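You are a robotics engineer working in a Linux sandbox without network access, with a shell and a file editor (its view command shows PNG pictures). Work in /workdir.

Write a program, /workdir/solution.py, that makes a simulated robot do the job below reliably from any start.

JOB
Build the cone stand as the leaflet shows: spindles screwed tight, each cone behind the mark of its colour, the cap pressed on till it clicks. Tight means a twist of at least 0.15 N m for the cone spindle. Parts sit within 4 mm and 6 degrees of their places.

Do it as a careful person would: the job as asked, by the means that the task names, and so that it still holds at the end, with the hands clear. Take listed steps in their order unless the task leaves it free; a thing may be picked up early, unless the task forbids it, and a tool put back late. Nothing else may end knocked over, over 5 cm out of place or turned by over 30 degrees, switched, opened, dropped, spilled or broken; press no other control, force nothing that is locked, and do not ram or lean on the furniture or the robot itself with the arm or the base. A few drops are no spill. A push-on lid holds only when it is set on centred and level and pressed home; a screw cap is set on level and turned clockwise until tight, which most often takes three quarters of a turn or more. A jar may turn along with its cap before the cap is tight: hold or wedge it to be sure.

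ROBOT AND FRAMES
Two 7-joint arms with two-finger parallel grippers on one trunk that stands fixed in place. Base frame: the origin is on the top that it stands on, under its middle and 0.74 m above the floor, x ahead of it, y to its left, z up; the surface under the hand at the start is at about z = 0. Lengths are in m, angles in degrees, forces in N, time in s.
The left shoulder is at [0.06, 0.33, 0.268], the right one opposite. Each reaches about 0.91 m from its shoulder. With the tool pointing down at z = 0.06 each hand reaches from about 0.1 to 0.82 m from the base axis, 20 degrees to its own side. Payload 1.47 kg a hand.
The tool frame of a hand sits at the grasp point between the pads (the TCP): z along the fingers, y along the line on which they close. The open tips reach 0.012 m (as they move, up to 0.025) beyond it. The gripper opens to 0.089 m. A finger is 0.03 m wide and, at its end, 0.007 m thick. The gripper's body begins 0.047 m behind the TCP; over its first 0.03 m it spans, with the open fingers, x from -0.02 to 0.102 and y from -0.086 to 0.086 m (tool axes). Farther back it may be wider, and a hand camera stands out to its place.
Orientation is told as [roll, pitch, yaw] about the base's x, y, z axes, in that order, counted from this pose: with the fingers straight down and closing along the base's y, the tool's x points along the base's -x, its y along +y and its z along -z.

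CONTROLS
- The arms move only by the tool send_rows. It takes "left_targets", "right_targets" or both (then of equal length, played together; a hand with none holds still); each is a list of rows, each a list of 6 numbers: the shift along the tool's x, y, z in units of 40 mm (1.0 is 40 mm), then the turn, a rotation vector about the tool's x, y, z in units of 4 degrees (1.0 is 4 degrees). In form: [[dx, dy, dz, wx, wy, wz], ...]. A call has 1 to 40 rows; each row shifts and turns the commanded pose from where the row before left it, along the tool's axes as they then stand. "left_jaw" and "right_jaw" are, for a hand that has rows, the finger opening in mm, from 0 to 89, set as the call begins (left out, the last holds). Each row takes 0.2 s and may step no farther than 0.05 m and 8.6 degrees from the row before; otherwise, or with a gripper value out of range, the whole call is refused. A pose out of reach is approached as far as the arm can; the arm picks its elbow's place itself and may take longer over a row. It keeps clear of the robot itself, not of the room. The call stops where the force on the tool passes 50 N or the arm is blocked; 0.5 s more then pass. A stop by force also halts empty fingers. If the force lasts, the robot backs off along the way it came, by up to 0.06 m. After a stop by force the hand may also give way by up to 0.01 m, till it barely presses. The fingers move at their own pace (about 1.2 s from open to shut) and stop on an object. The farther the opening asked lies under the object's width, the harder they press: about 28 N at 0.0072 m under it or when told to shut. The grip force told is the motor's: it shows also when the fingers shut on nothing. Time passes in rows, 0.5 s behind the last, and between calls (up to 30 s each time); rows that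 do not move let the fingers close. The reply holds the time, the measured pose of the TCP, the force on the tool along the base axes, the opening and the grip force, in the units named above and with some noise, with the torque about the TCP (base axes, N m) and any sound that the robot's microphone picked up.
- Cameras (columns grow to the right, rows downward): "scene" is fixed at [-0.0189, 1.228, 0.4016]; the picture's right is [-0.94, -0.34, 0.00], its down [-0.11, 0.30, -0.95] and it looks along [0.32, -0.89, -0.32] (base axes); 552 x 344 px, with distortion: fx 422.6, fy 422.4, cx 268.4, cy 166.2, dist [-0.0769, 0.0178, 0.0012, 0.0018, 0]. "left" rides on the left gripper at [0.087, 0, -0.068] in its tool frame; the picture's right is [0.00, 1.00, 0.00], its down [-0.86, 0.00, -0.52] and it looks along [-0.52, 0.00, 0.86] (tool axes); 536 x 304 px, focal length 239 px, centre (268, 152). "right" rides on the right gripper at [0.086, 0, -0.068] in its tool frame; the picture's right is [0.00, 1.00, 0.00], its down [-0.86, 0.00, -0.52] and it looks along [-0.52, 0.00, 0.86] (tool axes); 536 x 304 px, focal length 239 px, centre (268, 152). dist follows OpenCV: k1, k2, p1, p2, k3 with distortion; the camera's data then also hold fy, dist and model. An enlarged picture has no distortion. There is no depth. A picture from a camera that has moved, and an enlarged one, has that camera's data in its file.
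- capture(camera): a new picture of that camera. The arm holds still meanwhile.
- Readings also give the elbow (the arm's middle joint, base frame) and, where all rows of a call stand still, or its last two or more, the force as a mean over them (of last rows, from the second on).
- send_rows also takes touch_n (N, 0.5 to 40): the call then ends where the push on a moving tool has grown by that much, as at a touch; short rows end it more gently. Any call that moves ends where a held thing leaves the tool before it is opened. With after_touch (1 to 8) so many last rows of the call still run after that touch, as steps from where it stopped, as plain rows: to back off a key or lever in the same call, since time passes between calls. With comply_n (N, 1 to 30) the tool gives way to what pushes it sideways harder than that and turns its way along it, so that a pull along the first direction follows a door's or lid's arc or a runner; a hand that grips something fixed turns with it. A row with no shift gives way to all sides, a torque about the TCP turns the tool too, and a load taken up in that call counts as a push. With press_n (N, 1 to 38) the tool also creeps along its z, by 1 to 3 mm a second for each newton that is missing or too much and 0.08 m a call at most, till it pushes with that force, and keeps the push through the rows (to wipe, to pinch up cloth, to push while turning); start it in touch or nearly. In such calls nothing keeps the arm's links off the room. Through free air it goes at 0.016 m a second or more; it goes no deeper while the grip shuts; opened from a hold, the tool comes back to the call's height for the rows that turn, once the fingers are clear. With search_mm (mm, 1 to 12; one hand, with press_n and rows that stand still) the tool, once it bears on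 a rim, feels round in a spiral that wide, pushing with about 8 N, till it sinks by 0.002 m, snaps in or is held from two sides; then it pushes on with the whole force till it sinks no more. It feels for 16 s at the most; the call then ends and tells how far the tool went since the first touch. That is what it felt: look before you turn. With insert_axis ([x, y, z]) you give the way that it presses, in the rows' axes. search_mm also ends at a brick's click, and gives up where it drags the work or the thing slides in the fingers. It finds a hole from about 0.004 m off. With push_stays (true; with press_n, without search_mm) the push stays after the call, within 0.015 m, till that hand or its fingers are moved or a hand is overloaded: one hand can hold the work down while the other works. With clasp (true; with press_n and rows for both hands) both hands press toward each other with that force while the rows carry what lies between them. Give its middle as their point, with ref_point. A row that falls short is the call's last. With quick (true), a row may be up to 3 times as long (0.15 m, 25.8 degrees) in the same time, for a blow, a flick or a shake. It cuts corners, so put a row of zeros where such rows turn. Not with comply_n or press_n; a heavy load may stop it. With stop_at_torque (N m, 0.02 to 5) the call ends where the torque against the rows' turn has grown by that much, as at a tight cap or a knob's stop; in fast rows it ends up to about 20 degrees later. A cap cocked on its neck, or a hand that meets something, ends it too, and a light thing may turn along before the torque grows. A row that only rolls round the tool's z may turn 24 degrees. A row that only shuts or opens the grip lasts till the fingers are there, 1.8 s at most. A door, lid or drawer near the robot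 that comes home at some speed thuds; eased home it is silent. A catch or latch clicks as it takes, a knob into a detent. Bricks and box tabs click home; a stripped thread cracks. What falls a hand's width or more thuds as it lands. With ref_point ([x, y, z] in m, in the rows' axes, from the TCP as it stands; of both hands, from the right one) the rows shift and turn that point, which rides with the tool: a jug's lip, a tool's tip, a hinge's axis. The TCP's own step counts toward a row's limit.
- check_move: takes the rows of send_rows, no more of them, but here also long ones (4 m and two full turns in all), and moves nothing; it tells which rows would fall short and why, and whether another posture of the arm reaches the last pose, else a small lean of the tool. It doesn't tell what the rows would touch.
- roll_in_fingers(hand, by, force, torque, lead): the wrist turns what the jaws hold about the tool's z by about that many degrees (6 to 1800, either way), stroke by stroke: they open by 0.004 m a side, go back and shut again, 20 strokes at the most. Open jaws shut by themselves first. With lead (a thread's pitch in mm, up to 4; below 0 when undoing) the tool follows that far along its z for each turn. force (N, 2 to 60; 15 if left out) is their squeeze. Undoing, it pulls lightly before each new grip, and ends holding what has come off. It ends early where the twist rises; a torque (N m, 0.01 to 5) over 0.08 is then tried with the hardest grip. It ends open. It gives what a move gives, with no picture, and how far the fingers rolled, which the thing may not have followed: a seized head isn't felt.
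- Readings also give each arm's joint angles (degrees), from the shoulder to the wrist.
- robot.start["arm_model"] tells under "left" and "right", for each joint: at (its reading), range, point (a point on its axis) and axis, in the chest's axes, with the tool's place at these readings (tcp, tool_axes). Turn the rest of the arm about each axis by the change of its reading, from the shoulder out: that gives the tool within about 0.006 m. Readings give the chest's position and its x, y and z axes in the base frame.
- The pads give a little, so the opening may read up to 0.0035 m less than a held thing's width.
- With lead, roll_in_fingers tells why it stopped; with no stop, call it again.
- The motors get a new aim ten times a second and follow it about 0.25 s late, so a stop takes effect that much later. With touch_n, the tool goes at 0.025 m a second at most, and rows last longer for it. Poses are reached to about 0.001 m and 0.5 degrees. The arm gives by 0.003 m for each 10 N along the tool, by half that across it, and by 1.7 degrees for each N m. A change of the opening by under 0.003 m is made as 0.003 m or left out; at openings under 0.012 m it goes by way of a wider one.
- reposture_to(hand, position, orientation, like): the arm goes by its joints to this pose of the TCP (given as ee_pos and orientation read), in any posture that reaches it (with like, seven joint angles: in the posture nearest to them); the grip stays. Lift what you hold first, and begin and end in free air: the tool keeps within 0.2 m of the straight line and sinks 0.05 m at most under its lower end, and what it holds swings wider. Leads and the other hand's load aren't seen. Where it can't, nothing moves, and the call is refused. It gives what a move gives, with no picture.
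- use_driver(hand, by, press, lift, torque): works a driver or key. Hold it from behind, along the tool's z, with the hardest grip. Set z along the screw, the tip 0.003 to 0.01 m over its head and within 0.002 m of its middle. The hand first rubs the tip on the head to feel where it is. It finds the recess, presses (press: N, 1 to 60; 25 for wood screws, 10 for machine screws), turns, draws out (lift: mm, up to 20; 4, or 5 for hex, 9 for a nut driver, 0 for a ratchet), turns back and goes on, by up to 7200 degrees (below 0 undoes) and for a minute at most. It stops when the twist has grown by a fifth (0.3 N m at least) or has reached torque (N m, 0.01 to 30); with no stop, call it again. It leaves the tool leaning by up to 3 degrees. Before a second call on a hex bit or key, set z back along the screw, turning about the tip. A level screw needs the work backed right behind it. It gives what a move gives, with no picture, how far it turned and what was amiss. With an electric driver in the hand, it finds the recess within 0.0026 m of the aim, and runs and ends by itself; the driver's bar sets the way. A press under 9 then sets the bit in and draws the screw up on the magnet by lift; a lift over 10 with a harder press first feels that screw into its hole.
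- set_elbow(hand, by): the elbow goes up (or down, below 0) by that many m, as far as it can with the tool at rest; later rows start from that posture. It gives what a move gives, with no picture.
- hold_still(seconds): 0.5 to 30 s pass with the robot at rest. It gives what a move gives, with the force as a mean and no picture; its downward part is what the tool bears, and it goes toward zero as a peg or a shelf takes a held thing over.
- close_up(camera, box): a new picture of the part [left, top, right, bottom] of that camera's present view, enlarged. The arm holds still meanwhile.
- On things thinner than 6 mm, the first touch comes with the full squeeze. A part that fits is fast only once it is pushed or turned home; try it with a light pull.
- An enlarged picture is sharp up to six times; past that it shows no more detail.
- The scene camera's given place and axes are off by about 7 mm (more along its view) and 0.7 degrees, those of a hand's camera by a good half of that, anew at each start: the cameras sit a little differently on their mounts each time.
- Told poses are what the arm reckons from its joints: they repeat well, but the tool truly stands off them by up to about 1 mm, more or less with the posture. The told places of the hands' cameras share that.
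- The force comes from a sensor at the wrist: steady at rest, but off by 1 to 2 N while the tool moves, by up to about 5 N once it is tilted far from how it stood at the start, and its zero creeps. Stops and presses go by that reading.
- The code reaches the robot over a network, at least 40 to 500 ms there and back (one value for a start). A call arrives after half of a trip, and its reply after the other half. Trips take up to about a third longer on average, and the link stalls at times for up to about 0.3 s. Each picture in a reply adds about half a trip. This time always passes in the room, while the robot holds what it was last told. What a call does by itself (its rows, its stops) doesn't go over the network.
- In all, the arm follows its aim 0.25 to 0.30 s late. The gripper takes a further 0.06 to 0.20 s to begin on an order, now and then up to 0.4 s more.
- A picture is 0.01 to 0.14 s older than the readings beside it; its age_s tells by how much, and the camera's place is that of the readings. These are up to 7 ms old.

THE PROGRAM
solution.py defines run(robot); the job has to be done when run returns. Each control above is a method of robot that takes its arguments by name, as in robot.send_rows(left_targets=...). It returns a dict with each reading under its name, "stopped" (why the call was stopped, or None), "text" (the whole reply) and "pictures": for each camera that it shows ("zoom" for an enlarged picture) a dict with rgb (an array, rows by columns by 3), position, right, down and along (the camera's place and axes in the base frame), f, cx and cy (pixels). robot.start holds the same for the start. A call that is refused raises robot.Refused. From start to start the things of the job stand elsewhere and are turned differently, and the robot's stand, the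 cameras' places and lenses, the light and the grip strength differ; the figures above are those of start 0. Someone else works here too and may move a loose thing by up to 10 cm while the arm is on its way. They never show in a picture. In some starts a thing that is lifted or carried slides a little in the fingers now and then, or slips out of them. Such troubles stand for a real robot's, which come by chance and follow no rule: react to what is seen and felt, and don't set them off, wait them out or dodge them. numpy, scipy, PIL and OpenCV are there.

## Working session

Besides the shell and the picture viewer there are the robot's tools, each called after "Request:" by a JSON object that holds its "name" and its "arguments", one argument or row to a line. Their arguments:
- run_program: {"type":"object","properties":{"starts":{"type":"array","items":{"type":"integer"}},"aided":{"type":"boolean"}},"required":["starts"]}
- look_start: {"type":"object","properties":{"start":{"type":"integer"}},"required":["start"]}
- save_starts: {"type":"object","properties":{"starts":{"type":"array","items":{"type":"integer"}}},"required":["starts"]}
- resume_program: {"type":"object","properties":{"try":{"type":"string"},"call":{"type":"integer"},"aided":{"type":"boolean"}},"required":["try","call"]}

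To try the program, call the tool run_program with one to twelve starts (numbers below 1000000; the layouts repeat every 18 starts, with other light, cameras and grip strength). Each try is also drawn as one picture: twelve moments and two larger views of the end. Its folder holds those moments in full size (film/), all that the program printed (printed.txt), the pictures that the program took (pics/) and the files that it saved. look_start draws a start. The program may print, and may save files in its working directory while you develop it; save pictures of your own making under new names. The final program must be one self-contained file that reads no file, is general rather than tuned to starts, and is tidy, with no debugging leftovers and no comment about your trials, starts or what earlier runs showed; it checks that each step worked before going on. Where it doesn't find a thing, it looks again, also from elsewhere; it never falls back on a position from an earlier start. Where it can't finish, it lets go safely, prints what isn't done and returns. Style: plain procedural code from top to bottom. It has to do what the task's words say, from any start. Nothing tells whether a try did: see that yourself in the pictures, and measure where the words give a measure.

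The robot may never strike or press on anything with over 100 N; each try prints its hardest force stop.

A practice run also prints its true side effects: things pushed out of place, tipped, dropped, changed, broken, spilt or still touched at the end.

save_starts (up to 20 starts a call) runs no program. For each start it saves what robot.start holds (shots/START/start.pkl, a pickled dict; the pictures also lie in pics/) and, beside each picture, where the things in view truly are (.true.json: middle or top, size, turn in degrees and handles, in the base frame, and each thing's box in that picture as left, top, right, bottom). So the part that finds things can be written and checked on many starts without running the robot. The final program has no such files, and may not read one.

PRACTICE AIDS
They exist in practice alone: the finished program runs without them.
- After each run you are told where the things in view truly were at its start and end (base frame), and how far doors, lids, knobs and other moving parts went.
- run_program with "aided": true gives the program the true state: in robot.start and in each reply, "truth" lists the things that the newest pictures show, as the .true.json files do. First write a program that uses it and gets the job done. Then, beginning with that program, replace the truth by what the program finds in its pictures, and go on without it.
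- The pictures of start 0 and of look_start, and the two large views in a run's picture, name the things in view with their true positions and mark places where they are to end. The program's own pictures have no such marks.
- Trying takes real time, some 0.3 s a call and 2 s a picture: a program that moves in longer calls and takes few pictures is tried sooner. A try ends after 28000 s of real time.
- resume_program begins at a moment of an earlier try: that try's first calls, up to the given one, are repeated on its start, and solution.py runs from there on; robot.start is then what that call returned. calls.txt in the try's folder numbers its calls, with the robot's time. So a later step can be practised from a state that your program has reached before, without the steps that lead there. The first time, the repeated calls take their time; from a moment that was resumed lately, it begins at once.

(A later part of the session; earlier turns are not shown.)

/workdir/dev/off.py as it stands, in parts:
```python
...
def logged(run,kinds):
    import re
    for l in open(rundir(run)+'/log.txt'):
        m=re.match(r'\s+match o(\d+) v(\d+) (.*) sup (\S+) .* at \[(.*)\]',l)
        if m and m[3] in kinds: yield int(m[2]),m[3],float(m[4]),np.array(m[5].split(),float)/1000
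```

```bash
cd /workdir; grep -n "match" runs/013_start0/log.txt runs/013_start14/log.txt runs/014_start0/log.txt | grep -E " base | pole " | sed -E 's/ +/ /g; s/runs\///; s/\/log.txt//' | cut -c1-150; awk '/above spindle/{c++} c==1' runs/013_start0/log.txt | head -16 | cut -c1-220;  awk '/above spindle/{c++} c==1' runs/013_start0/log.txt | sed -n '50,85p' | cut -c1-220
```

```text
013_start0:31: match o0 v14 base sup 0.96 n 210 share 1.00 d [5.6 2.6 9.3] [ 0.1 -0.1 -0.2] at [229.8 404. 9.3]
013_start0:34: match o1 v15 base sup 0.90 n 155 share 1.00 d [-1.6 -1.2 0.3] [-0.1 -0.1 0. ] at [223.8 400.4 0.3]
013_start0:37: match o2 v16 base sup 0.95 n 164 share 1.00 d [ 0.3 -0.5 0. ] [ 0. -0.1 -0. ] at [225.6 399.6 0. ]
013_start0:40: match o3 v17 base sup 0.94 n 200 share 1.00 d [-0.2 0.7 -0.1] [ 0. -0.1 -0. ] at [225.2 400.5 -0.1]
013_start0:43: match o4 v18 base sup 0.96 n 222 share 1.00 d [-0.1 0.1 -0.4] [-0.1 0. -0.1] at [225.2 400. -0.4]
013_start0:46: match o5 v19 base sup 0.95 n 157 share 0.89 d [-0.3 0.3 0.7] [-0. -0.2 -0.1] at [225.2 400.2 0.7]
013_start0:62: match o10 v25 base sup 0.40 n 20 share 0.11 d [ 2.3 -0.2 0. ] [ 0. 0. -0.] at [225. 397.6 0. ]
013_start0:92: match o16 v32 base sup 0.54 n 56 share 0.24 d [-0.5 0.1 0. ] [ 0. 0. -0.2] at [225.3 400.5 0. ]
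013_start0:122: match o22 v39 base sup 0.58 n 106 share 0.62 d [ 0.1 -0.1 0. ] [0. 0. 0.] at [225.3 400.4 0. ]
013_start0:229: match o28 v46 base sup 0.61 n 89 share 0.52 d [ 1. -0.5 0. ] [ 0. 0. -0.] at [224.8 399.4 0. ]
013_start0:335: match o34 v53 base sup 0.00 n 4 share 0.02 d [ 0. -0. 0.] [ 0. 0. -0.] at [224.8 399.4 0. ]
013_start0:362: match o40 v60 base sup 0.98 n 136 share 0.59 d [-0.2 -0.1 0. ] [0. 0. 0.2] at [224.7 399.6 0. ]
013_start0:380: match o42 v63 lower pole sup 0.83 n 126 share 0.91 d [ 0.2 0.1 -0. ] [ 0.3 -0.1 -0.9] at [386. 274.8 12. ]
013_start0:382: match o43 v64 lower pole sup 0.72 n 122 share 0.90 d [ 0.6 0.2 -0. ] [ 0. -0. -0.5] at [386.6 274.9 12. ]
013_start0:384: match o44 v65 lower pole sup 0.61 n 116 share 0.91 d [-0.4 -0. 0. ] [ 0.3 -0.1 1.8] at [386.2 274.9 12. ]
013_start0:390: match o45 v66 lower pole sup 0.78 n 77 share 0.61 d [ 0.3 0.2 -0.3] [-0.4 -0.5 0.5] at [223.5 398.1 97.3]
013_start0:391: match o46 v67 base sup 0.99 n 154 share 0.71 d [-0.3 0.5 0. ] [ 0. 0. -0.] at [225.2 399.9 0. ]
013_start0:403: match o47 v68 lower pole sup 0.74 n 120 share 0.87 d [-0.3 -0.1 -3.1] [-0.5 0. -1.2] at [225.4 399.5 14.9]
013_start0:408: match o48 v70 upper pole sup 0.49 n 111 share 0.93 d [ 2.8 -1. 0. ] [ 0.2 -1. 0.3] at [388.8 184.5 12. ]
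013_start0:410: match o49 v71 upper pole sup 0.56 n 108 share 0.94 d [3. 0.2 0. ] [ 0.4 -0.8 1.1] at [391.6 184.6 12. ]
013_start0:412: match o50 v72 upper pole sup 0.34 n 83 share 0.73 d [ 0.9 -1.5 0. ] [-1.1 -0.4 -1.4] at [392.4 183.2 12. ]
013_start0:422: match o51 v76 upper pole sup 0.63 n 112 share 0.93 d [-2.3 1.2 -0. ] [ 0.2 1.1 -0.2] at [383.5 185.4 12. ]
013_start0:424: match o52 v77 upper pole sup 0.52 n 107 share 0.94 d [-0.9 -0.2 0. ] [0.2 0.2 0.8] at [382.7 185.1 12. ]
013_start0:426: match o53 v78 upper pole sup 0.26 n 84 share 0.74 d [-2.8 1.4 -0. ] [ 0.6 -0.1 -0.5] at [379.9 186.5 12. ]
013_start0:436: match o54 v82 upper pole sup 0.51 n 111 share 0.93 d [-1.6 0.9 0. ] [0.1 0.7 0.1] at [383.5 184.7 12. ]
013_start0:438: match o55 v83 upper pole sup 0.53 n 107 share 0.94 d [-0.9 0.4 0. ] [0.4 0.3 0.3] at [382.6 185. 12. ]
013_start0:440: match o56 v84 upper pole sup 0.37 n 84 share 0.74 d [-2.8 1. 0. ] [-0.1 -0.1 -0.8] at [379.8 186. 12. ]
013_start0:450: match o57 v88 upper pole sup 0.56 n 112 share 0.93 d [-2.1 1.6 -0. ] [ 0.4 0.9 -0.5] at [383.4 185.5 12. ]
013_start0:452: match o58 v89 upper pole sup 0.58 n 106 share 0.94 d [-0.9 0.3 0. ] [0.4 0.5 0.6] at [382.6 185.7 12. ]
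013_start0:454: match o59 v90 upper pole sup 0.25 n 83 share 0.72 d [-2.8 1.1 0. ] [ 0.5 0.4 -1.3] at [379.8 186.7 12. ]
013_start14:30: match o0 v13 base sup 0.87 n 202 share 1.00 d [ 0. -1.1 -1. ] [-0. 0. 0.2] at [224.4 402.7 -1. ]
013_start14:33: match o1 v14 base sup 0.88 n 155 share 1.00 d [-3. -2.5 0.3] [-0.1 -0. 0.1] at [221.9 400.7 0.3]
013_start14:36: match o2 v15 base sup 0.91 n 166 share 1.00 d [ 0.7 0. -0.3] [ 0. -0.1 -0. ] at [225.7 400.2 -0.3]
013_start14:39: match o3 v16 base sup 0.87 n 200 share 1.00 d [-0.2 0.3 0.3] [ 0. -0.1 -0. ] at [225.1 400.3 0.3]
013_start14:42: match o4 v17 base sup 0.93 n 222 share 1.00 d [ 0.1 -0. -0. ] [-0. -0. -0.1] at [225.4 400.1 -0. ]
013_start14:46: match o5 v18 base sup 0.97 n 154 share 0.89 d [0. 0. 0.5] [-0.2 -0.1 0. ] at [225.3 400. 0.5]
013_start14:63: match o10 v24 base sup 0.70 n 20 share 0.11 d [ 2.9 -1. 0. ] [ 0. 0. -0.2] at [224.3 397.2 0. ]
013_start14:91: match o16 v31 base sup 0.76 n 159 share 0.65 d [ 0.1 -0.1 0. ] [ 0. 0. -0.1] at [225.2 399.9 0. ]
013_start14:119: match o22 v38 base sup 0.58 n 106 share 0.62 d [-0.6 0. 0. ] [0. 0. 0.4] at [225.2 400.5 0. ]
013_start14:223: match o28 v45 base sup 0.62 n 91 share 0.54 d [ 0.8 -0.4 0. ] [ 0. 0. -0.2] at [224.8 399.7 0. ]
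013_start14:332: match o34 v52 base sup 0.00 n 7 share 0.04 d [0. 0. 0.] [ 0. 0. -0.] at [224.8 399.7 0. ]
013_start14:358: match o40 v59 base sup 0.97 n 138 share 0.60 d [-0.6 0.1 0. ] [ 0. 0. -0.1] at [225. 400.3 0. ]
013_start14:378: match o42 v62 lower pole sup 0.77 n 125 share 0.91 d [ 0.7 -1.1 -0. ] [-0.2 -0.1 -0.2] at [385.2 275.2 12. ]
013_start14:380: match o43 v63 lower pole sup 0.66 n 122 share 0.91 d [-0.1 -0. -0. ] [ 0. -0.3 0.9] at [385. 275.2 12. ]
013_start14:382: match o44 v64 lower pole sup 0.47 n 116 share 0.91 d [ 0.8 -0.1 0. ] [ 0.1 -0.1 0.5] at [385.8 275.1 12. ]
013_start14:388: match o45 v65 lower pole sup 0.71 n 77 share 0.62 d [-0.9 0. 1.7] [-0.2 1.6 0. ] at [228.3 399.9 95.7]
013_start14:389: match o46 v66 base sup 0.96 n 153 share 0.71 d [ 0.2 -0.1 0. ] [0. 0. 0.] at [224.9 400.1 0. ]
013_start14:446: match o47 v67 lower pole sup 0.65 n 117 share 0.87 d [-0.2 0. -2.2] [-0.3 0. -0.5] at [224.9 399.9 15.8]
013_start14:451: match o48 v69 upper pole sup 0.56 n 112 share 0.94 d [ 3.9 -1.4 -0. ] [ 0. -1.2 -0.9] at [388.8 185.9 12. ]
013_start14:453: match o49 v70 upper pole sup 0.55 n 108 share 0.94 d [ 0.3 -0.4 0. ] [0.1 0.2 1.7] at [389.1 185.6 12. ]
013_start14:455: match o50 v71 upper pole sup 0.31 n 83 share 0.74 d [0.2 2.3 0. ] [ 0.4 -0.2 -0.1] at [389.3 187.8 12. ]
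013_start14:465: match o51 v75 upper pole sup 0.57 n 112 share 0.94 d [3.9 0.7 0. ] [ 0.3 -1.3 -0.7] at [389.2 185.3 12. ]
013_start14:467: match o52 v76 upper pole sup 0.52 n 109 share 0.94 d [1.9 0.7 0. ] [ 0.2 -0.5 1.6] at [391. 186. 12.]
013_start14:469: match o53 v77 upper pole sup 0.24 n 83 share 0.74 d [ 1.5 1.9 -0. ] [ 0.4 -0.7 -0.6] at [392.4 187.8 12.1]
013_start14:479: match o54 v81 upper pole sup 0.49 n 111 share 0.93 d [-2.3 0. -0. ] [-0.1 0.9 -0.2] at [383.4 185. 12. ]
013_start14:481: match o55 v82 upper pole sup 0.43 n 108 share 0.94 d [-0.4 0. 0. ] [0.3 0.3 0.7] at [383. 184.9 12. ]
013_start14:483: match o56 v83 upper pole sup 0.33 n 83 share 0.74 d [-0.6 0.5 -0. ] [-0.3 -0.4 -0.2] at [382.4 185.5 12. ]
013_start14:493: match o57 v87 upper pole sup 0.52 n 112 share 0.94 d [ 3.1 -0. -0. ] [-0.1 -1.2 -0.7] at [388.5 184.5 12. ]
013_start14:495: match o58 v88 upper pole sup 0.52 n 109 share 0.94 d [ 3.1 0.8 -0. ] [ 0.5 -0.9 2.1] at [391.4 185.3 12. ]
013_start14:497: match o59 v89 upper pole sup 0.33 n 83 share 0.74 d [1.2 3.4 0. ] [ 0.8 -0.7 -0.6] at [392.5 188.6 12.1]
014_start0:4: match o0 v1 upper pole sup 0.80 n 208 share 0.85 d [ 0.8 -0.4 0. ] [ 0.3 -0.2 0.4] at [386.9 185. 12. ]
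014_start0:6: match o1 v2 upper pole sup 0.78 n 195 share 0.86 d [ 0.1 0.3 -0. ] [0.2 0.1 0.6] at [387. 185.3 12. ]
014_start0:8: match o2 v3 upper pole sup 0.87 n 158 share 0.66 d [-0.5 0.1 -0. ] [-0.1 0.4 -0.9] at [386.6 185.3 12. ]
014_start0:14: match o3 v4 upper pole sup 0.83 n 110 share 0.48 d [-0.3 0.2 0. ] [ 0.2 -0.5 0. ] at [223.4 399.3 212.9]
014_start0:15: match o4 v4 upper pole sup 0.82 n 110 share 0.48 d [-1.1 0.2 0.8] [ 0.3 -0.3 0.1] at [223.1 399.4 212.2]
014_start0:16: match o5 v4 upper pole sup 0.92 n 98 share 0.45 d [-5.4 0.4 4.4] [0.4 1.2 0.2] at [221.9 399.5 208.7]
014_start0:17: match o6 v5 lower pole sup 0.99 n 87 share 0.60 d [ 0. -0.1 0. ] [ 0.1 -0. -1.1] at [225.2 399.8 18. ]
014_start0:29: match o7 v6 upper pole sup 0.77 n 210 share 0.91 d [-0. -0.3 -4.1] [ 0.4 -0.2 0.1] at [225.3 399.9 139.9]
014_start0:45: match o12 v12 upper pole sup 0.00 n 0 share 0.00 d [-0. 0. -0.] [-0. 0. -0.] at [225. 399.9 144. ]
CHECKPOINT 128 above spindle real 360
#129 t213 send_r l {targets: 4} p[225.  485.3 134.2] F[0.3, -0.2, -0.1] M[0.03, 0.03, -0.01] g18.1   
#130 t215 send_r l {targets: 3} p[226.  485.4 133.9] F[0.5, -0.2, 0.0] M[0.03, 0.07, 0.01] g18.1   
#131 t216 send_r l {targets: 3} p[225.  485.1 133.5] F[0.5, -0.2, 0.0] M[0.03, 0.06, 0.0] g18.1   
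#132 t217 send_r l {targets: 3} p[225.2 485.3 133.7] F[0.4, 0.1, 0.1] M[-0.01, 0.05, -0.02] g18.1   
#133 t218 hold_s l {seconds: 0.5} p[225.3 485.4 133.9] F[0.3, 0.2, 0.1] M[-0.04, 0.04, -0.01] g18.1   
#134 t221 send_r l {targets: 8, touch_n: 4} p[224.9 484.8 127.1] F[0.2, -0.5, 0.3] M[-0.04, 0.07, 0.0] g18.1  STOP stopped in row 8 (left hand): the force on the tool changed by as much as was asked; the commanded pose n
#135 t222 hold_s l {seconds: 0.5} p[224.9 485.  127.1] F[-0.8, -4.3, 2.1] M[-0.05, 0.09, 0.0] g18.1   
   on stud [224.6 484.7  38.2] [-1.1 -4.5  2. ]
CHECKPOINT 135 on stud real 376
   stroke [-110, 110]
#136 t224 send_r l {targets: 5, stop_at_torque: 0.1} p[224.9 485.5 126.6] F[-1.8, -3.3, 1.9] M[0.02, 0.09, 0.02] g18.1   
   total 110 [-21. -49. -25. 170. -22.  58. -86.]
#137 t226 send_r l {targets: 1, jaw: 28.0} p[224.9 485.4 126.5] F[0.6, -0.3, 0.1] M[0.04, 0.07, 0.01] g27.5   
#138 t228 send_r l {targets: 10} p[225.8 486.  126.9] F[0.7, -0.3, -0.1] M[0.04, 0.08, 0.0] g27.5   
#139 t230 send_r l {targets: 1, jaw: 0.0} p[225.6 485.3 126.8] F[-1.0, -5.1, 2.3] M[0.01, 0.13, 0.02] g18.1   
#166 t290 send_r l {targets: 10} p[226.3 486.2 125.7] F[0.2, -0.4, 0.1] M[0.05, 0.01, -0.01] g27.5   
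#167 t292 send_r l {targets: 1, jaw: 0.0} p[225.7 485.1 125.6] F[-1.3, -4.8, 1.9] M[0.04, 0.0, 0.02] g17.6   
#168 t298 send_r l {targets: 28, stop_at_torque: 0.1} p[225.  485.8 124.7] F[-3.4, 0.2, 0.1] M[0.08, 0.03, 0.02] g17.6   
   total 1870 [-19. -49. -27. 171. -24.  58. -84.]
#169 t299 send_r l {targets: 1, jaw: 28.0} p[225.7 486.2 125.6] F[0.0, -0.3, 0.0] M[0.04, -0.01, 0.0] g28.3   
#170 t302 send_r l {targets: 10} p[225.8 486.2 126.2] F[0.1, -0.2, 0.3] M[0.03, 0.0, -0.02] g28.3   
#171 t304 send_r l {targets: 1, jaw: 0.0} p[225.3 485.2 126.1] F[-0.4, -3.7, 1.2] M[-0.02, 0.03, 0.01] g17.6   
#172 t310 send_r l {targets: 28, stop_at_torque: 0.1} p[224.9 485.5 125.3] F[-0.4, -3.5, 0.0] M[0.1, 0.01, 0.01] g17.6   
   total 2091 [-19. -49. -28. 170. -24.  58. -85.]
#173 t311 send_r l {targets: 1, jaw: 28.0} p[225.7 486.7 126.3] F[-0.1, -0.3, 0.1] M[0.04, -0.02, -0.01] g28.3   
#174 t314 send_r l {targets: 10} p[225.8 486.4 126.9] F[0.3, -0.1, 0.1] M[0.01, 0.03, -0.01] g27.9   
#175 t315 send_r l {targets: 1, jaw: 0.0} p[225.5 485.3 126.5] F[-0.3, -3.8, 1.7] M[-0.06, 0.05, 0.0] g17.6   
#176 t318 send_r l {targets: 28, stop_at_torque: 0.1} p[225.4 485.2 126.3] F[-0.2, -0.9, 0.3] M[0.04, 0.0, -0.08] g17.2  STOP stopped in row 11 (left hand): the torque grew by the amount asked; the commanded pose is now 
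   total 2162 [-48. -46.   5. 171.   5.  54.  42.]
#177 t319 hold_s l {seconds: 0.5} p[225.4 485.2 126.3] F[0.0, -0.6, 0.4] M[0.02, 0.0, -0.02] g17.2   
#178 t320 send_r l {targets: 1} p[225.4 485.2 126.3] F[0.1, -0.6, 0.4] M[0.04, 0.0, 0.13] g17.2   
#179 t321 hold_s l {seconds: 0.5} p[225.4 485.2 126.3] F[0.0, -0.4, 0.5] M[0.03, -0.03, 0.06] g17.2   
#180 t322 send_r l {targets: 1} p[225.4 485.2 126.3] F[0.0, 0.1, 0.1] M[0.02, 0.02, 0.13] g17.2   
#181 t323 hold_s l {seconds: 0.5} p[225.4 485.2 126.3] F[0.2, -0.2, 0.3] M[0.02, 0.03, 0.06] g17.2   
#182 t324 send_r l {targets: 1} p[225.4 485.2 126.3] F[0.4, -0.2, 0.5] M[0.0, 0.03, 0.21] g17.2   
#183 t326 hold_s l {seconds: 0.5} p[225.4 485.2 126.3] F[0.4, -0.2, 0.5] M[0.02, 0.04, 0.1] g17.6   
#184 t326 send_r l {targets: 1} p[225.4 485.2 126.3] F[0.7, -0.6, 0.3] M[0.01, 0.03, 0.26] g17.6   
#185 t328 hold_s l {seconds: 0.5} p[225.4 485.2 126.3] F[0.3, -0.3, 0.3] M[0.02, 0.02, 0.14] g17.6   
#186 t328 send_r l {targets: 1} p[225.4 485.3 126.3] F[0.2, -0.1, 0.5] M[0.04, 0.06, 0.27] g17.6   
#187 t330 hold_s l {seconds: 0.5} p[225.4 485.3 126.3] F[0.3, -0.5, 0.4] M[0.04, 0.06, 0.15] g17.6   
#188 t331 send_r l {targets: 1} p[225.4 485.3 126.3] F[0.6, 0.1, 0.1] M[-0.02, 0.07, 0.22] g17.6   
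#189 t332 hold_s l {seconds: 0.5} p[225.4 485.3 126.3] F[0.5, -0.2, 0.3] M[0.01, 0.05, 0.16] g17.6   
#190 t333 send_r l {targets: 1} p[225.5 485.5 126.3] F[0.8, 0.0, 0.4] M[0.06, 0.04, 0.14] g17.2   
#191 t334 hold_s l {seconds: 0.5} p[225.5 485.5 126.3] F[1.0, 0.5, 0.3] M[0.06, 0.05, 0.07] g17.2   
#192 t335 send_r l {targets: 1} p[225.4 485.4 126.3] F[0.1, -0.3, 0.9] M[0.01, 0.0, 0.16] g17.2   
#193 t336 hold_s l {seconds: 0.5} p[225.4 485.4 126.4] F[0.2, -0.2, 0.8] M[0.0, 0.02, 0.14] g17.2   
#194 t337 send_r l {targets: 1} p[225.5 485.4 126.4] F[0.4, -0.1, 0.5] M[0.02, 0.03, 0.21] g17.2   
#195 t338 hold_s l {seconds: 0.5} p[225.5 485.4 126.4] F[0.2, -0.1, 0.6] M[0.02, 0.0, 0.12] g17.2   
#196 t339 send_r l {targets: 1} p[225.6 485.6 126.4] F[0.9, -0.2, 0.4] M[0.05, 0.03, 0.22] g17.2   
#197 t340 hold_s l {seconds: 0.5} p[225.6 485.6 126.4] F[0.9, 0.1, 0.5] M[0.06, 0.02, 0.13] g17.2   
#198 t341 send_r l {targets: 1} p[225.5 485.5 126.4] F[0.1, -0.2, 0.7] M[0.06, 0.02, 0.28] g17.6   
```

```bash
cd /workdir; sed -n '386,447p' runs/013_start14/log.txt | sed -E 's/ +/ /g; s/STOP.*/STOP/' | cut -c1-170; grep -h -B1 -A6 "seated" runs/013_start0/log.txt runs/014_start0/log.txt | grep -E "match|seated" | sed -E 's/ +/ /g' | cut -c1-150
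```

```text
#353 t758 repost l {like: [-21, -65, -1, 158, -1, 87, -22]} p[224.2 400.8 249.5] F[0.5, 0.2, -0.6] M[-0.02, 0.06, -0.02] g16.1 q[-21 -65 -2 158 -2 87 -22] 
#354 t759 send_r l {targets: 1} p[224.5 400.8 249.7] F[0.5, 0.2, -0.5] M[-0.02, 0.05, -0.02] g16.1 
 match o45 v65 lower pole sup 0.71 n 77 share 0.62 d [-0.9 0. 1.7] [-0.2 1.6 0. ] at [228.3 399.9 95.7]
 match o46 v66 base sup 0.96 n 153 share 0.71 d [ 0.2 -0.1 0. ] [0. 0. 0.] at [224.9 400.1 0. ]
CHECKPOINT 356 above lower pole real 1374
#357 t763 send_r l {targets: 4} p[225.3 400.1 209.4] F[0.6, 0.1, -0.5] M[0.0, 0.06, -0.02] g16.1 
#358 t765 send_r l {targets: 3} p[225.9 401. 209.5] F[0.5, 0.1, -0.6] M[-0.01, 0.04, -0.02] g16.1 
#359 t766 send_r l {targets: 3} p[225.7 399.4 209.5] F[0.5, 0.0, -0.5] M[0.01, 0.06, -0.02] g16.1 
#360 t768 send_r l {targets: 3} p[225.5 400.9 209.2] F[0.5, 0.0, -0.6] M[0.01, 0.06, -0.01] g16.1 
#361 t770 hold_s l {seconds: 0.5} p[225.4 400.8 209.2] F[0.5, 0.1, -0.7] M[0.0, 0.05, -0.01] g16.1 
#362 t772 send_r l {targets: 8, touch_n: 3} p[225.4 400.8 204.1] F[0.3, 0.1, 0.7] M[0.02, 0.0, -0.02] g16.1 STOP
#363 t774 hold_s l {seconds: 0.5} p[225.4 400.8 204.1] F[0.3, 0.3, 0.6] M[-0.01, 0.02, -0.01] g16.1 
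 rim [0. 0.] left 32.0 [-0.2 0.2 1.3]
#364 t775 send_r l {targets: 1} p[225.3 400.6 206.7] F[0.3, 0.2, -0.5] M[-0.02, 0.02, -0.03] g16.1 
#365 t776 send_r l {targets: 1} p[226.2 400. 209.4] F[0.4, 0.1, -0.5] M[-0.01, 0.03, -0.02] g16.1 
#366 t778 send_r l {targets: 3} p[226.5 400.4 209.2] F[0.2, 0.1, -0.6] M[0.0, 0.01, -0.01] g16.1 
#367 t780 hold_s l {seconds: 0.5} p[226.4 400.3 209.2] F[0.3, 0.2, -0.7] M[-0.01, 0.02, -0.01] g16.1 
#368 t782 send_r l {targets: 8, touch_n: 3} p[226.3 400.4 203.9] F[0.3, -0.1, 0.7] M[0.02, 0.05, -0.02] g16.1 STOP
#369 t784 hold_s l {seconds: 0.5} p[226.4 400.4 203.9] F[0.2, -0.1, 0.5] M[0.02, 0.04, -0.02] g16.1 
 rim [1. 0.] left 31.8 [-0.1 -0.3 1.2]
#370 t785 send_r l {targets: 1} p[226.2 400.2 207. ] F[0.2, 0.2, -0.7] M[-0.02, 0.0, -0.02] g16.1 
#371 t787 send_r l {targets: 1} p[226.3 400.4 209.2] F[0.3, 0.2, -0.5] M[-0.02, 0.03, -0.02] g16.1 
#372 t788 send_r l {targets: 3} p[226.6 400.9 209.1] F[0.3, 0.0, -0.5] M[-0.01, 0.02, -0.02] g16.1 
#373 t790 send_r l {targets: 3} p[225.7 401.5 209.6] F[0.1, 0.3, -0.6] M[-0.03, 0.0, -0.02] g16.1 
#374 t792 send_r l {targets: 3} p[226.4 400.5 209. ] F[0.1, 0.2, -0.5] M[-0.01, 0.01, -0.01] g16.1 
#375 t793 hold_s l {seconds: 0.5} p[226.3 400.5 208.9] F[0.2, 0.3, -0.3] M[-0.04, 0.02, -0.01] g16.1 
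#376 t796 send_r l {targets: 8, touch_n: 3} p[226.1 400.7 204. ] F[0.2, 0.2, 1.0] M[-0.02, 0.0, -0.02] g16.1 STOP
#377 t797 hold_s l {seconds: 0.5} p[226.1 400.7 204. ] F[0.2, 0.2, 0.9] M[-0.03, 0.01, -0.02] g16.1 
 rim [0.5 0.9] left 31.9 [ 0. -0.1 1.2]
#378 t799 send_r l {targets: 1} p[226.2 400.7 206.8] F[0.3, 0.2, -0.5] M[-0.02, 0.03, -0.03] g16.1 
#379 t800 send_r l {targets: 1} p[225.3 401.3 209.5] F[0.4, 0.2, -0.5] M[-0.01, 0.04, -0.01] g16.1 
#380 t802 send_r l {targets: 3} p[224.5 400.6 209.2] F[0.1, 0.4, -0.6] M[-0.05, 0.0, -0.01] g16.1 
#381 t803 send_r l {targets: 3} p[224.9 401.3 209.5] F[0.2, 0.4, -0.4] M[-0.04, 0.0, -0.02] g16.1 
#382 t805 send_r l {targets: 3} p[225.2 401.1 209.6] F[0.2, 0.3, -0.4] M[-0.02, 0.0, -0.01] g16.1 
#383 t807 hold_s l {seconds: 0.5} p[225.1 401.1 209.5] F[0.2, 0.2, -0.3] M[-0.01, 0.0, -0.01] g16.1 
#384 t809 send_r l {targets: 8, touch_n: 3} p[225.3 401.1 204. ] F[0.4, 0.3, 0.8] M[-0.03, 0.02, -0.01] g16.1 STOP
#385 t811 hold_s l {seconds: 0.5} p[225.3 401.1 204. ] F[0.3, 0.3, 0.7] M[-0.01, 0.01, -0.02] g16.1 
 rim [-0.5 0.9] left 31.9 [0.1 0.1 1. ]
#386 t812 send_r l {targets: 1} p[225.3 401.2 207. ] F[0.3, 0.3, -0.4] M[-0.03, 0.03, -0.03] g16.1 
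#387 t813 send_r l {targets: 1} p[224.1 400. 209.5] F[0.4, 0.1, -0.4] M[-0.01, 0.02, -0.02] g16.1 
#388 t815 send_r l {targets: 3} p[225.4 400.1 209.5] F[0.4, 0.3, -0.3] M[-0.04, 0.03, -0.03] g16.1 
#389 t817 send_r l {targets: 3} p[223.9 400.5 209.8] F[0.4, 0.3, -0.3] M[-0.04, 0.04, -0.02] g16.1 
#390 t818 send_r l {targets: 3} p[224.8 399.4 209.3] F[0.2, 0.1, -0.5] M[-0.01, 0.0, -0.02] g16.1 
#391 t820 hold_s l {seconds: 0.5} p[224.8 399.4 209.2] F[0.3, 0.1, -0.4] M[0.0, 0.01, -0.02] g16.1 
#392 t822 send_r l {targets: 8, touch_n: 3} p[224.8 399.4 204.3] F[0.4, 0.2, 0.8] M[-0.02, 0.03, -0.02] g16.1 STOP
#393 t824 hold_s l {seconds: 0.5} p[224.8 399.4 204.3] F[0.4, 0.2, 0.8] M[-0.01, 0.04, -0.02] g16.1 
 rim [-1. 0.] left 32.2 [0.1 0.1 1.2]
#394 t825 send_r l {targets: 1} p[224.6 399.4 206.9] F[0.2, 0.2, -0.6] M[-0.02, 0.01, -0.01] g16.1 
#395 t827 send_r l {targets: 1} p[224.4 399.6 208.5] F[0.2, 0.2, -0.4] M[-0.02, 0.0, -0.02] g16.1 
#396 t828 send_r l {targets: 3} p[225.9 399.5 208.6] F[0.2, 0.2, -0.5] M[-0.02, 0.01, -0.02] g16.1 
#397 t830 send_r l {targets: 3} p[224. 399.4 208.8] F[0.4, 0.2, -0.4] M[-0.02, 0.04, -0.03] g16.1 
#398 t832 send_r l {targets: 3} p[225.9 399.3 209.3] F[0.2, 0.2, -0.4] M[-0.01, 0.01, -0.02] g16.1 
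#399 t833 hold_s l {seconds: 0.5} p[225.8 399.3 208.9] F[0.3, 0.2, -0.3] M[-0.02, 0.02, -0.03] g16.1 
#400 t836 send_r l {targets: 8, touch_n: 3} p[226.2 399.6 202.2] F[1.7, 0.3, 1.4] M[0.03, -0.16, 0.0] g16.1 
#401 t840 send_r l {targets: 16, touch_n: 4} p[225.3 399.4 170.4] F[0.9, 1.0, 2.0] M[0.1, -0.06, 0.0] g16.1 
#402 t842 hold_s l {seconds: 0.5} p[225.2 399.4 170.4] F[0.9, 0.9, 2.4] M[0.13, -0.07, 0.0] g16.1 
 in left -1.7 [0.6 0.7 2.7]
 seated lower pole [225.9 399. 16.3] goal [224.9 400.1 18. ]
#403 t844 send_r l {targets: 1, jaw: 32.0} p[225.2 399.6 169.4] F[0.2, 0.0, 0.6] M[0.01, 0.02, -0.01] g32.3 
#404 t846 send_r l {targets: 6} p[226.2 400.4 253.7] F[0.3, 0.1, 0.4] M[-0.01, 0.02, -0.02] g32.3 
 match o47 v67 lower pole sup 0.65 n 117 share 0.87 d [-0.2 0. -2.2] [-0.3 0. -0.5] at [224.9 399.9 15.8]
CHECKPOINT 405 done lower pole real 1547
 seated dish [224.7 485.7 17.6] goal [225.1 484.9 18. ]
 match o11 v26 dish sup 0.96 n 100 share 0.91 d [0.8 0.4 0. ] [ 0.1 0.2 -0. ] at [224.6 485.7 18. ]
 seated dish [225.3 315.3 17.6] goal [225.2 315.5 18. ]
 match o17 v33 dish sup 0.91 n 101 share 0.92 d [ 0.6 -0.4 0.3] [ 0. 0.2 -0. ] at [225. 314.7 18.3]
 seated spindle [224.6 484.7 38.2] goal [225.4 485.4 32. ]
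 match o23 v40 spindle sup 0.78 n 90 share 1.00 d [-0.1 0.2 0.3] [ 0. -0.1 0. ] at [225.3 485.3 32.3]
 seated spindle [224.8 315. 38.4] goal [224.6 314.4 32. ]
 match o29 v47 spindle sup 0.88 n 90 share 1.00 d [0.4 0.2 0.3] [ 0. 0. -0.] at [224.4 314.8 32.3]
 seated yellow cone [225.6 485.2 19.6] goal [225. 484.4 21. ]
 match o35 v54 yellow cone sup 0.76 n 189 share 0.84 d [-0.6 -0.7 -2.3] [ 0. -0.1 -0. ] at [225.7 485. 18.7]
 seated red cone [224.3 314.1 19.9] goal [224.8 314.6 21. ]
 match o41 v61 red cone sup 0.74 n 190 share 0.84 d [-0.3 0.5 -1.2] [ 0.2 -0. -0. ] at [224.3 314.4 19.8]
 seated lower pole [225.8 399.6 18.3] goal [225.2 399.9 18. ]
 match o47 v68 lower pole sup 0.74 n 120 share 0.87 d [-0.3 -0.1 -3.1] [-0.5 0. -1.2] at [225.4 399.5 14.9]
 seated upper pole [224.6 399.6 142.2] goal [225. 399.9 144. ]
 match o7 v6 upper pole sup 0.77 n 210 share 0.91 d [-0. -0.3 -4.1] [ 0.4 -0.2 0.1] at [225.3 399.9 139.9]
 seated bar [225. 399.8 281.7] goal [224.7 399.9 284. ]
 match o13 v13 bar sup 0.74 n 131 share 0.76 d [-0.1 0.4 -3.4] [-0. -0.2 -0.1] at [225.2 400.1 280.7]
```

```bash
cd /workdir; cat tmp/t2.py; cat dev/truthworld.py; cat dev/off.py; tail -60 tmp/o1.txt | cut -c1-200
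```

```text
import sys,time,pickle,json,numpy as np
exec(''.join(open(f).read() for f in ['src/10_shapes.py','src/20_arm.py','src/30_move.py','src/40_vision.py','src/60_plan.py','dev/truthworld.py']))
np.set_printoptions(precision=3,suppress=True,linewidth=200)
SHAPES.setdefault('leaflet',[piece(np.vstack([block(420,193,0,0),block(420,10,265,265,0,40)]))])
def show(p,what):
    k=p.pickup;pose=thing.pose@k.grasp
    print(f'   {what} {k.hand[0]} cost {k.cost:.1f}/{p.cost:.1f} tilt {k.tilt} slant {lean(pose@DOWN):.0f} roll {np.degrees(np.arcsin(pose[2,1])):.0f} tip {apply(k.grasp,[0,0,.025])[2]*1e3:.0f} open {k.opening*1e3:.0f} q',k.angles.round().astype(int),'->',p.angles.round().astype(int),p.goal[:2,3] if what!='direct' else '')
for s in eval(sys.argv[1]):
    st=pickle.load(open(f'shots/{s}/start.pkl','rb'))
    state.reading=st;state.arms={h:straight_arm(st['arm_model'][h],st['chest position']) for h in HANDS};state.loads=dict.fromkeys(HANDS)
    state.things=truth_things(s);B=[t for t in state.things if t.kind=='base'][0].pose
    state.main='left' if B[1,3]>0 else 'right'
    state.area=ConvexHull([middle(t)[:2] for t in state.things if t.kind in GRIPS])
    get=lambda k:[t for t in state.things if t.kind==k]
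    steps=[(get('dish')[0],.085,.018,20),(get('dish')[1],-.085,.018,20)]
    sp=sorted(get('spindle'),key=lambda t:lean(t.pose))
    steps+=[(sp[0],.085,.032,20),(sp[1],-.085,.032,20),(get('red cone')[0],.085,.021,20),(get('yellow cone')[0],-.085,.021,20),(get('lower pole')[0],0,.018,90),(get('upper pole')[0],0,.144,90),(get('bar')[0],0,.284,180),(get('cap')[0],0,.3,20)]
    print('layout',s);t0=time.time()
    for thing,x,z,sy in steps:
        goals=[B@shift(x,0,z)@turn(z=a) for a in range(0,360,sy)]
        for k in range(4):
            ch=pickups(thing)
            p=best_transfer(thing,[c for c in ch if c.hand==state.main and (thing.kind!='spindle' or c.tilt==0)],goals,.04)
            if p:
                if p.cost>3.2:print('  ',thing.kind,end='');show(p,'direct')
                thing.pose=p.goal;break
            p=plan_detour(thing,ch)
            if not p: print('   FAIL',thing.kind,len(ch));break
            print('  ',thing.kind,end='');show(p,'stand' if lean(p.goal)<5 else 'lie');thing.pose=p.goal
    print('   time',round(time.time()-t0,1))
import json, glob, pickle
def truth_list(layout):
    T={}
    for f in glob.glob(f'/workdir/shots/{layout}/pics/*.true.json'):
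        for t in json.load(open(f))['things']: T[(t['name'],tuple(t['centre']))]=t
    L=list(T.values())
    if not any(t['name']=='pole cap' for t in L): L.append(dict(name='pole cap',centre={1:[.109,.260,.009],2:[.12,.24,.009],5:[.069,.237,.009]}[layout],yaw=0,tilt=0))
    return L
KIND={'cone dish':('dish',.007),'thread cone':('cone',.084),'lower pole':('lower pole',.075),'upper pole':('upper pole',.082),'thread guide bar':('bar',.008),'cone spindle':('spindle',.0475),'cone stand base':('base',.026),'pole cap':('cap',.009)}
def truth_pose(t):
    return shift(*t['centre'])@turn(z=t['yaw'])@turn(y=t['tilt'])@shift(z=-KIND[t['name']][1])
def truth_things(layout):
    L=truth_list(layout);out=[]
    base=[truth_pose(t) for t in L if t['name']=='cone stand base'][0]
    for t in L:
        if t['name'] in KIND:
            k=KIND[t['name']][0]
            if k=='cone':
                xs=sorted(apply(inv(base),u['centre'])[0] for u in L if u['name']==t['name'])
                k='red cone' if apply(inv(base),t['centre'])[0]<sum(xs)/2 else 'yellow cone'
            out.append(new_thing(k,truth_pose(t)))
        if t['name']=='leaflet' and 'leaflet' in SHAPES:
            out.append(new_thing('leaflet',shift(*t['centre'][:2])@turn(z=t['yaw'])))
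    out.append(new_thing('rack',base@shift(.17,.16)))
    return out
import sys,time,pickle,json,glob,os,numpy as np
exec(''.join(open(f).read() for f in sorted(glob.glob('/workdir/src/*.py'))+['/workdir/dev/truthworld.py']))
np.set_printoptions(precision=3,suppress=True,linewidth=200)
def mm(v): return np.round(np.asarray(v,float)*1000,1)
_st=pickle.load(open('/workdir/shots/0/start.pkl','rb'))
state.reading=_st;state.arms={h:straight_arm(_st['arm_model'][h],_st['chest position']) for h in HANDS};state.loads=dict.fromkeys(HANDS);state.mounts={};state.things=[];state.greys={}
def rundir(run):
    return f'/workdir/runs/{run[0]:03d}_start{run[1]}' if isinstance(run,tuple) else glob.glob(f"/workdir/runs/{run:03d}_*")[0]
def load(run,n,world=True):
    d=pickle.load(open(f'{rundir(run)}/v{n:03d}.pkl','rb'))
    rgb=d['rgb'].astype(np.float32)
    v=SimpleNamespace(hand=d['hand'],tool=d['tool'],f=d['f'],rgb=rgb,size=np.array(rgb.shape[1::-1]),centre=d['centre'],smooth=cv2.GaussianBlur(rgb,(0,0),.8),robot=d['robot'],d=d,n=n)
    if world:
        state.mounts[v.hand]=d['mount'];state.things=[]
        for k,p,lost,placed in d['things']:
            t=new_thing(k,p);t.lost=lost;state.things.append(t)
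    return v
def load7(n):
    c=pickle.load(open('/workdir/runs/007_start1/log.pkl','rb'))[n];h=c['cam'];state.reading=c['reading'];state.things=[]
    m=shift(.0866,0,-.0683)@turn(y=-31.15)@turn(z=90)
    state.mounts[h]=m@shift(-.0022,-.00125,-.0067)@turn(-.18,0,-.1)
    return new_view(h,c)
def draw(v,things,s=2,only=True):
    im=cv2.resize(v.rgb.astype(np.uint8)[:,:,::-1],None,fx=s,fy=s,interpolation=cv2.INTER_CUBIC)
    for t in things:
        o=outline(t,v)
        for p in (project(v,apply(t.pose,o.points))+.5)*s-.5: cv2.circle(im,(int(p[0]*8),int(p[1]*8)),8,(255,0,255),-1,cv2.LINE_AA,3)
    return im
def sheet(ims,n=2,out='/workdir/tmp/a.png'):
    ims=list(ims)
    while len(ims)%n: ims.append(0*ims[0])
    cv2.imwrite(out,np.vstack([np.hstack(ims[k:k+n]) for k in range(0,len(ims),n)]))
def ovl(v,t,sg,text):
    im=np.ascontiguousarray(v.rgb.astype(np.uint8)[:,:,::-1]);o=outline(t,v)
    for p in project(v,apply(t.pose,o.points)): cv2.circle(im,(int(p[0]*8),int(p[1]*8)),8,(255,0,255),-1,cv2.LINE_AA,3)
    for p in project(v,apply(t.pose,sg.points[np.abs(sg.misses)<max(1,.0007/sg.pixel)])): cv2.circle(im,(int(p[0]*8),int(p[1]*8)),8,(0,255,0),-1,cv2.LINE_AA,3)
    cv2.putText(im,text,(3,14),0,.45,(0,0,0),3);cv2.putText(im,text,(3,14),0,.45,(255,255,255),1);return im
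def logged(run,kinds):
    import re
    for l in open(rundir(run)+'/log.txt'):
        m=re.match(r'\s+match o(\d+) v(\d+) (.*) sup (\S+) .* at \[(.*)\]',l)
        if m and m[3] in kinds: yield int(m[2]),m[3],float(m[4]),np.array(m[5].split(),float)/1000
layout 0
   spindle   direct l cost 1.9/4.8 tilt 0 slant 0 roll 0 tip 62 open 38 q [  7 -38   1 160   1  59  29] -> [ 56 -92 -41 171 -42  98   0] 
   time 23.4
layout 1
   spindle   direct l cost 0.9/3.6 tilt 0 slant 0 roll 0 tip 62 open 38 q [ 22 -50   0 166   0  65 -18] -> [ 39 -91 -42 171 -42  98   3] 
   spindle   stand l cost 5.9/6.9 tilt -55 slant 39 roll 0 tip 63 open 38 q [143  35 -90 146   4  58 120] -> [-65  56   1  59  -5 119  -4] [0.228 0.733]
   cap   direct l cost 1.9/3.3 tilt -45 slant 45 roll 0 tip 14 open 41 q [ 70  -4 -12 151  -2  78   0] -> [-47 -12   3 109   6 127   7] 
   time 26.4
layout 5
   spindle   lie l cost 6.9/7.7 tilt 90 slant 20 roll -20 tip 10 open 38 q [ 39 -45  -8 177 -35  41 -22] -> [-50  15  -1 126  -4  59  70] [0.294 0.629]
   spindle   stand l cost 3.1/4.1 tilt -55 slant 39 roll 0 tip 44 open 38 q [-124   38   52  109   -1   74 -130] -> [-60  48   1  77   0 110   2] [0.27 0.67]
   time 32.0
layout 7
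   spindle   stand l cost 6.6/7.6 tilt -55 slant 39 roll 0 tip 44 open 38 q [104   5  -2 161 142 -49 -14] -> [-65  56  -1  62  -4 116  -6] [0.217 0.735]
   cap   direct l cost 1.8/3.2 tilt -30 slant 30 roll 0 tip 8 open 41 q [ 50 -26   0 164   1  73   2] -> [-59 -32   1 123  17 114  34] 
   time 27.3
layout 8
   spindle   direct r cost 5.6/7.1 tilt 0 slant 0 roll 0 tip 62 open 38 q [ 28 -95 -41 168 -43 104  18] -> [ 30 -62   0 172   0  70   0] 
   spindle   lie r cost 0.9/1.1 tilt -105 slant 11 roll 0 tip 46 open 38 q [-13 -34  -1 166   3  58  15] -> [ 73  20   2 120   1  51   6] [0.186 0.152]
   spindle   stand r cost 4.2/5.8 tilt -65 slant 29 roll 0 tip 62 open 38 q [ 54 -14  26 168   0  -4  12] -> [ 60  63   4  53  22 124  26] [0.169 0.108]
   FAIL cap 0
   time 33.5
```

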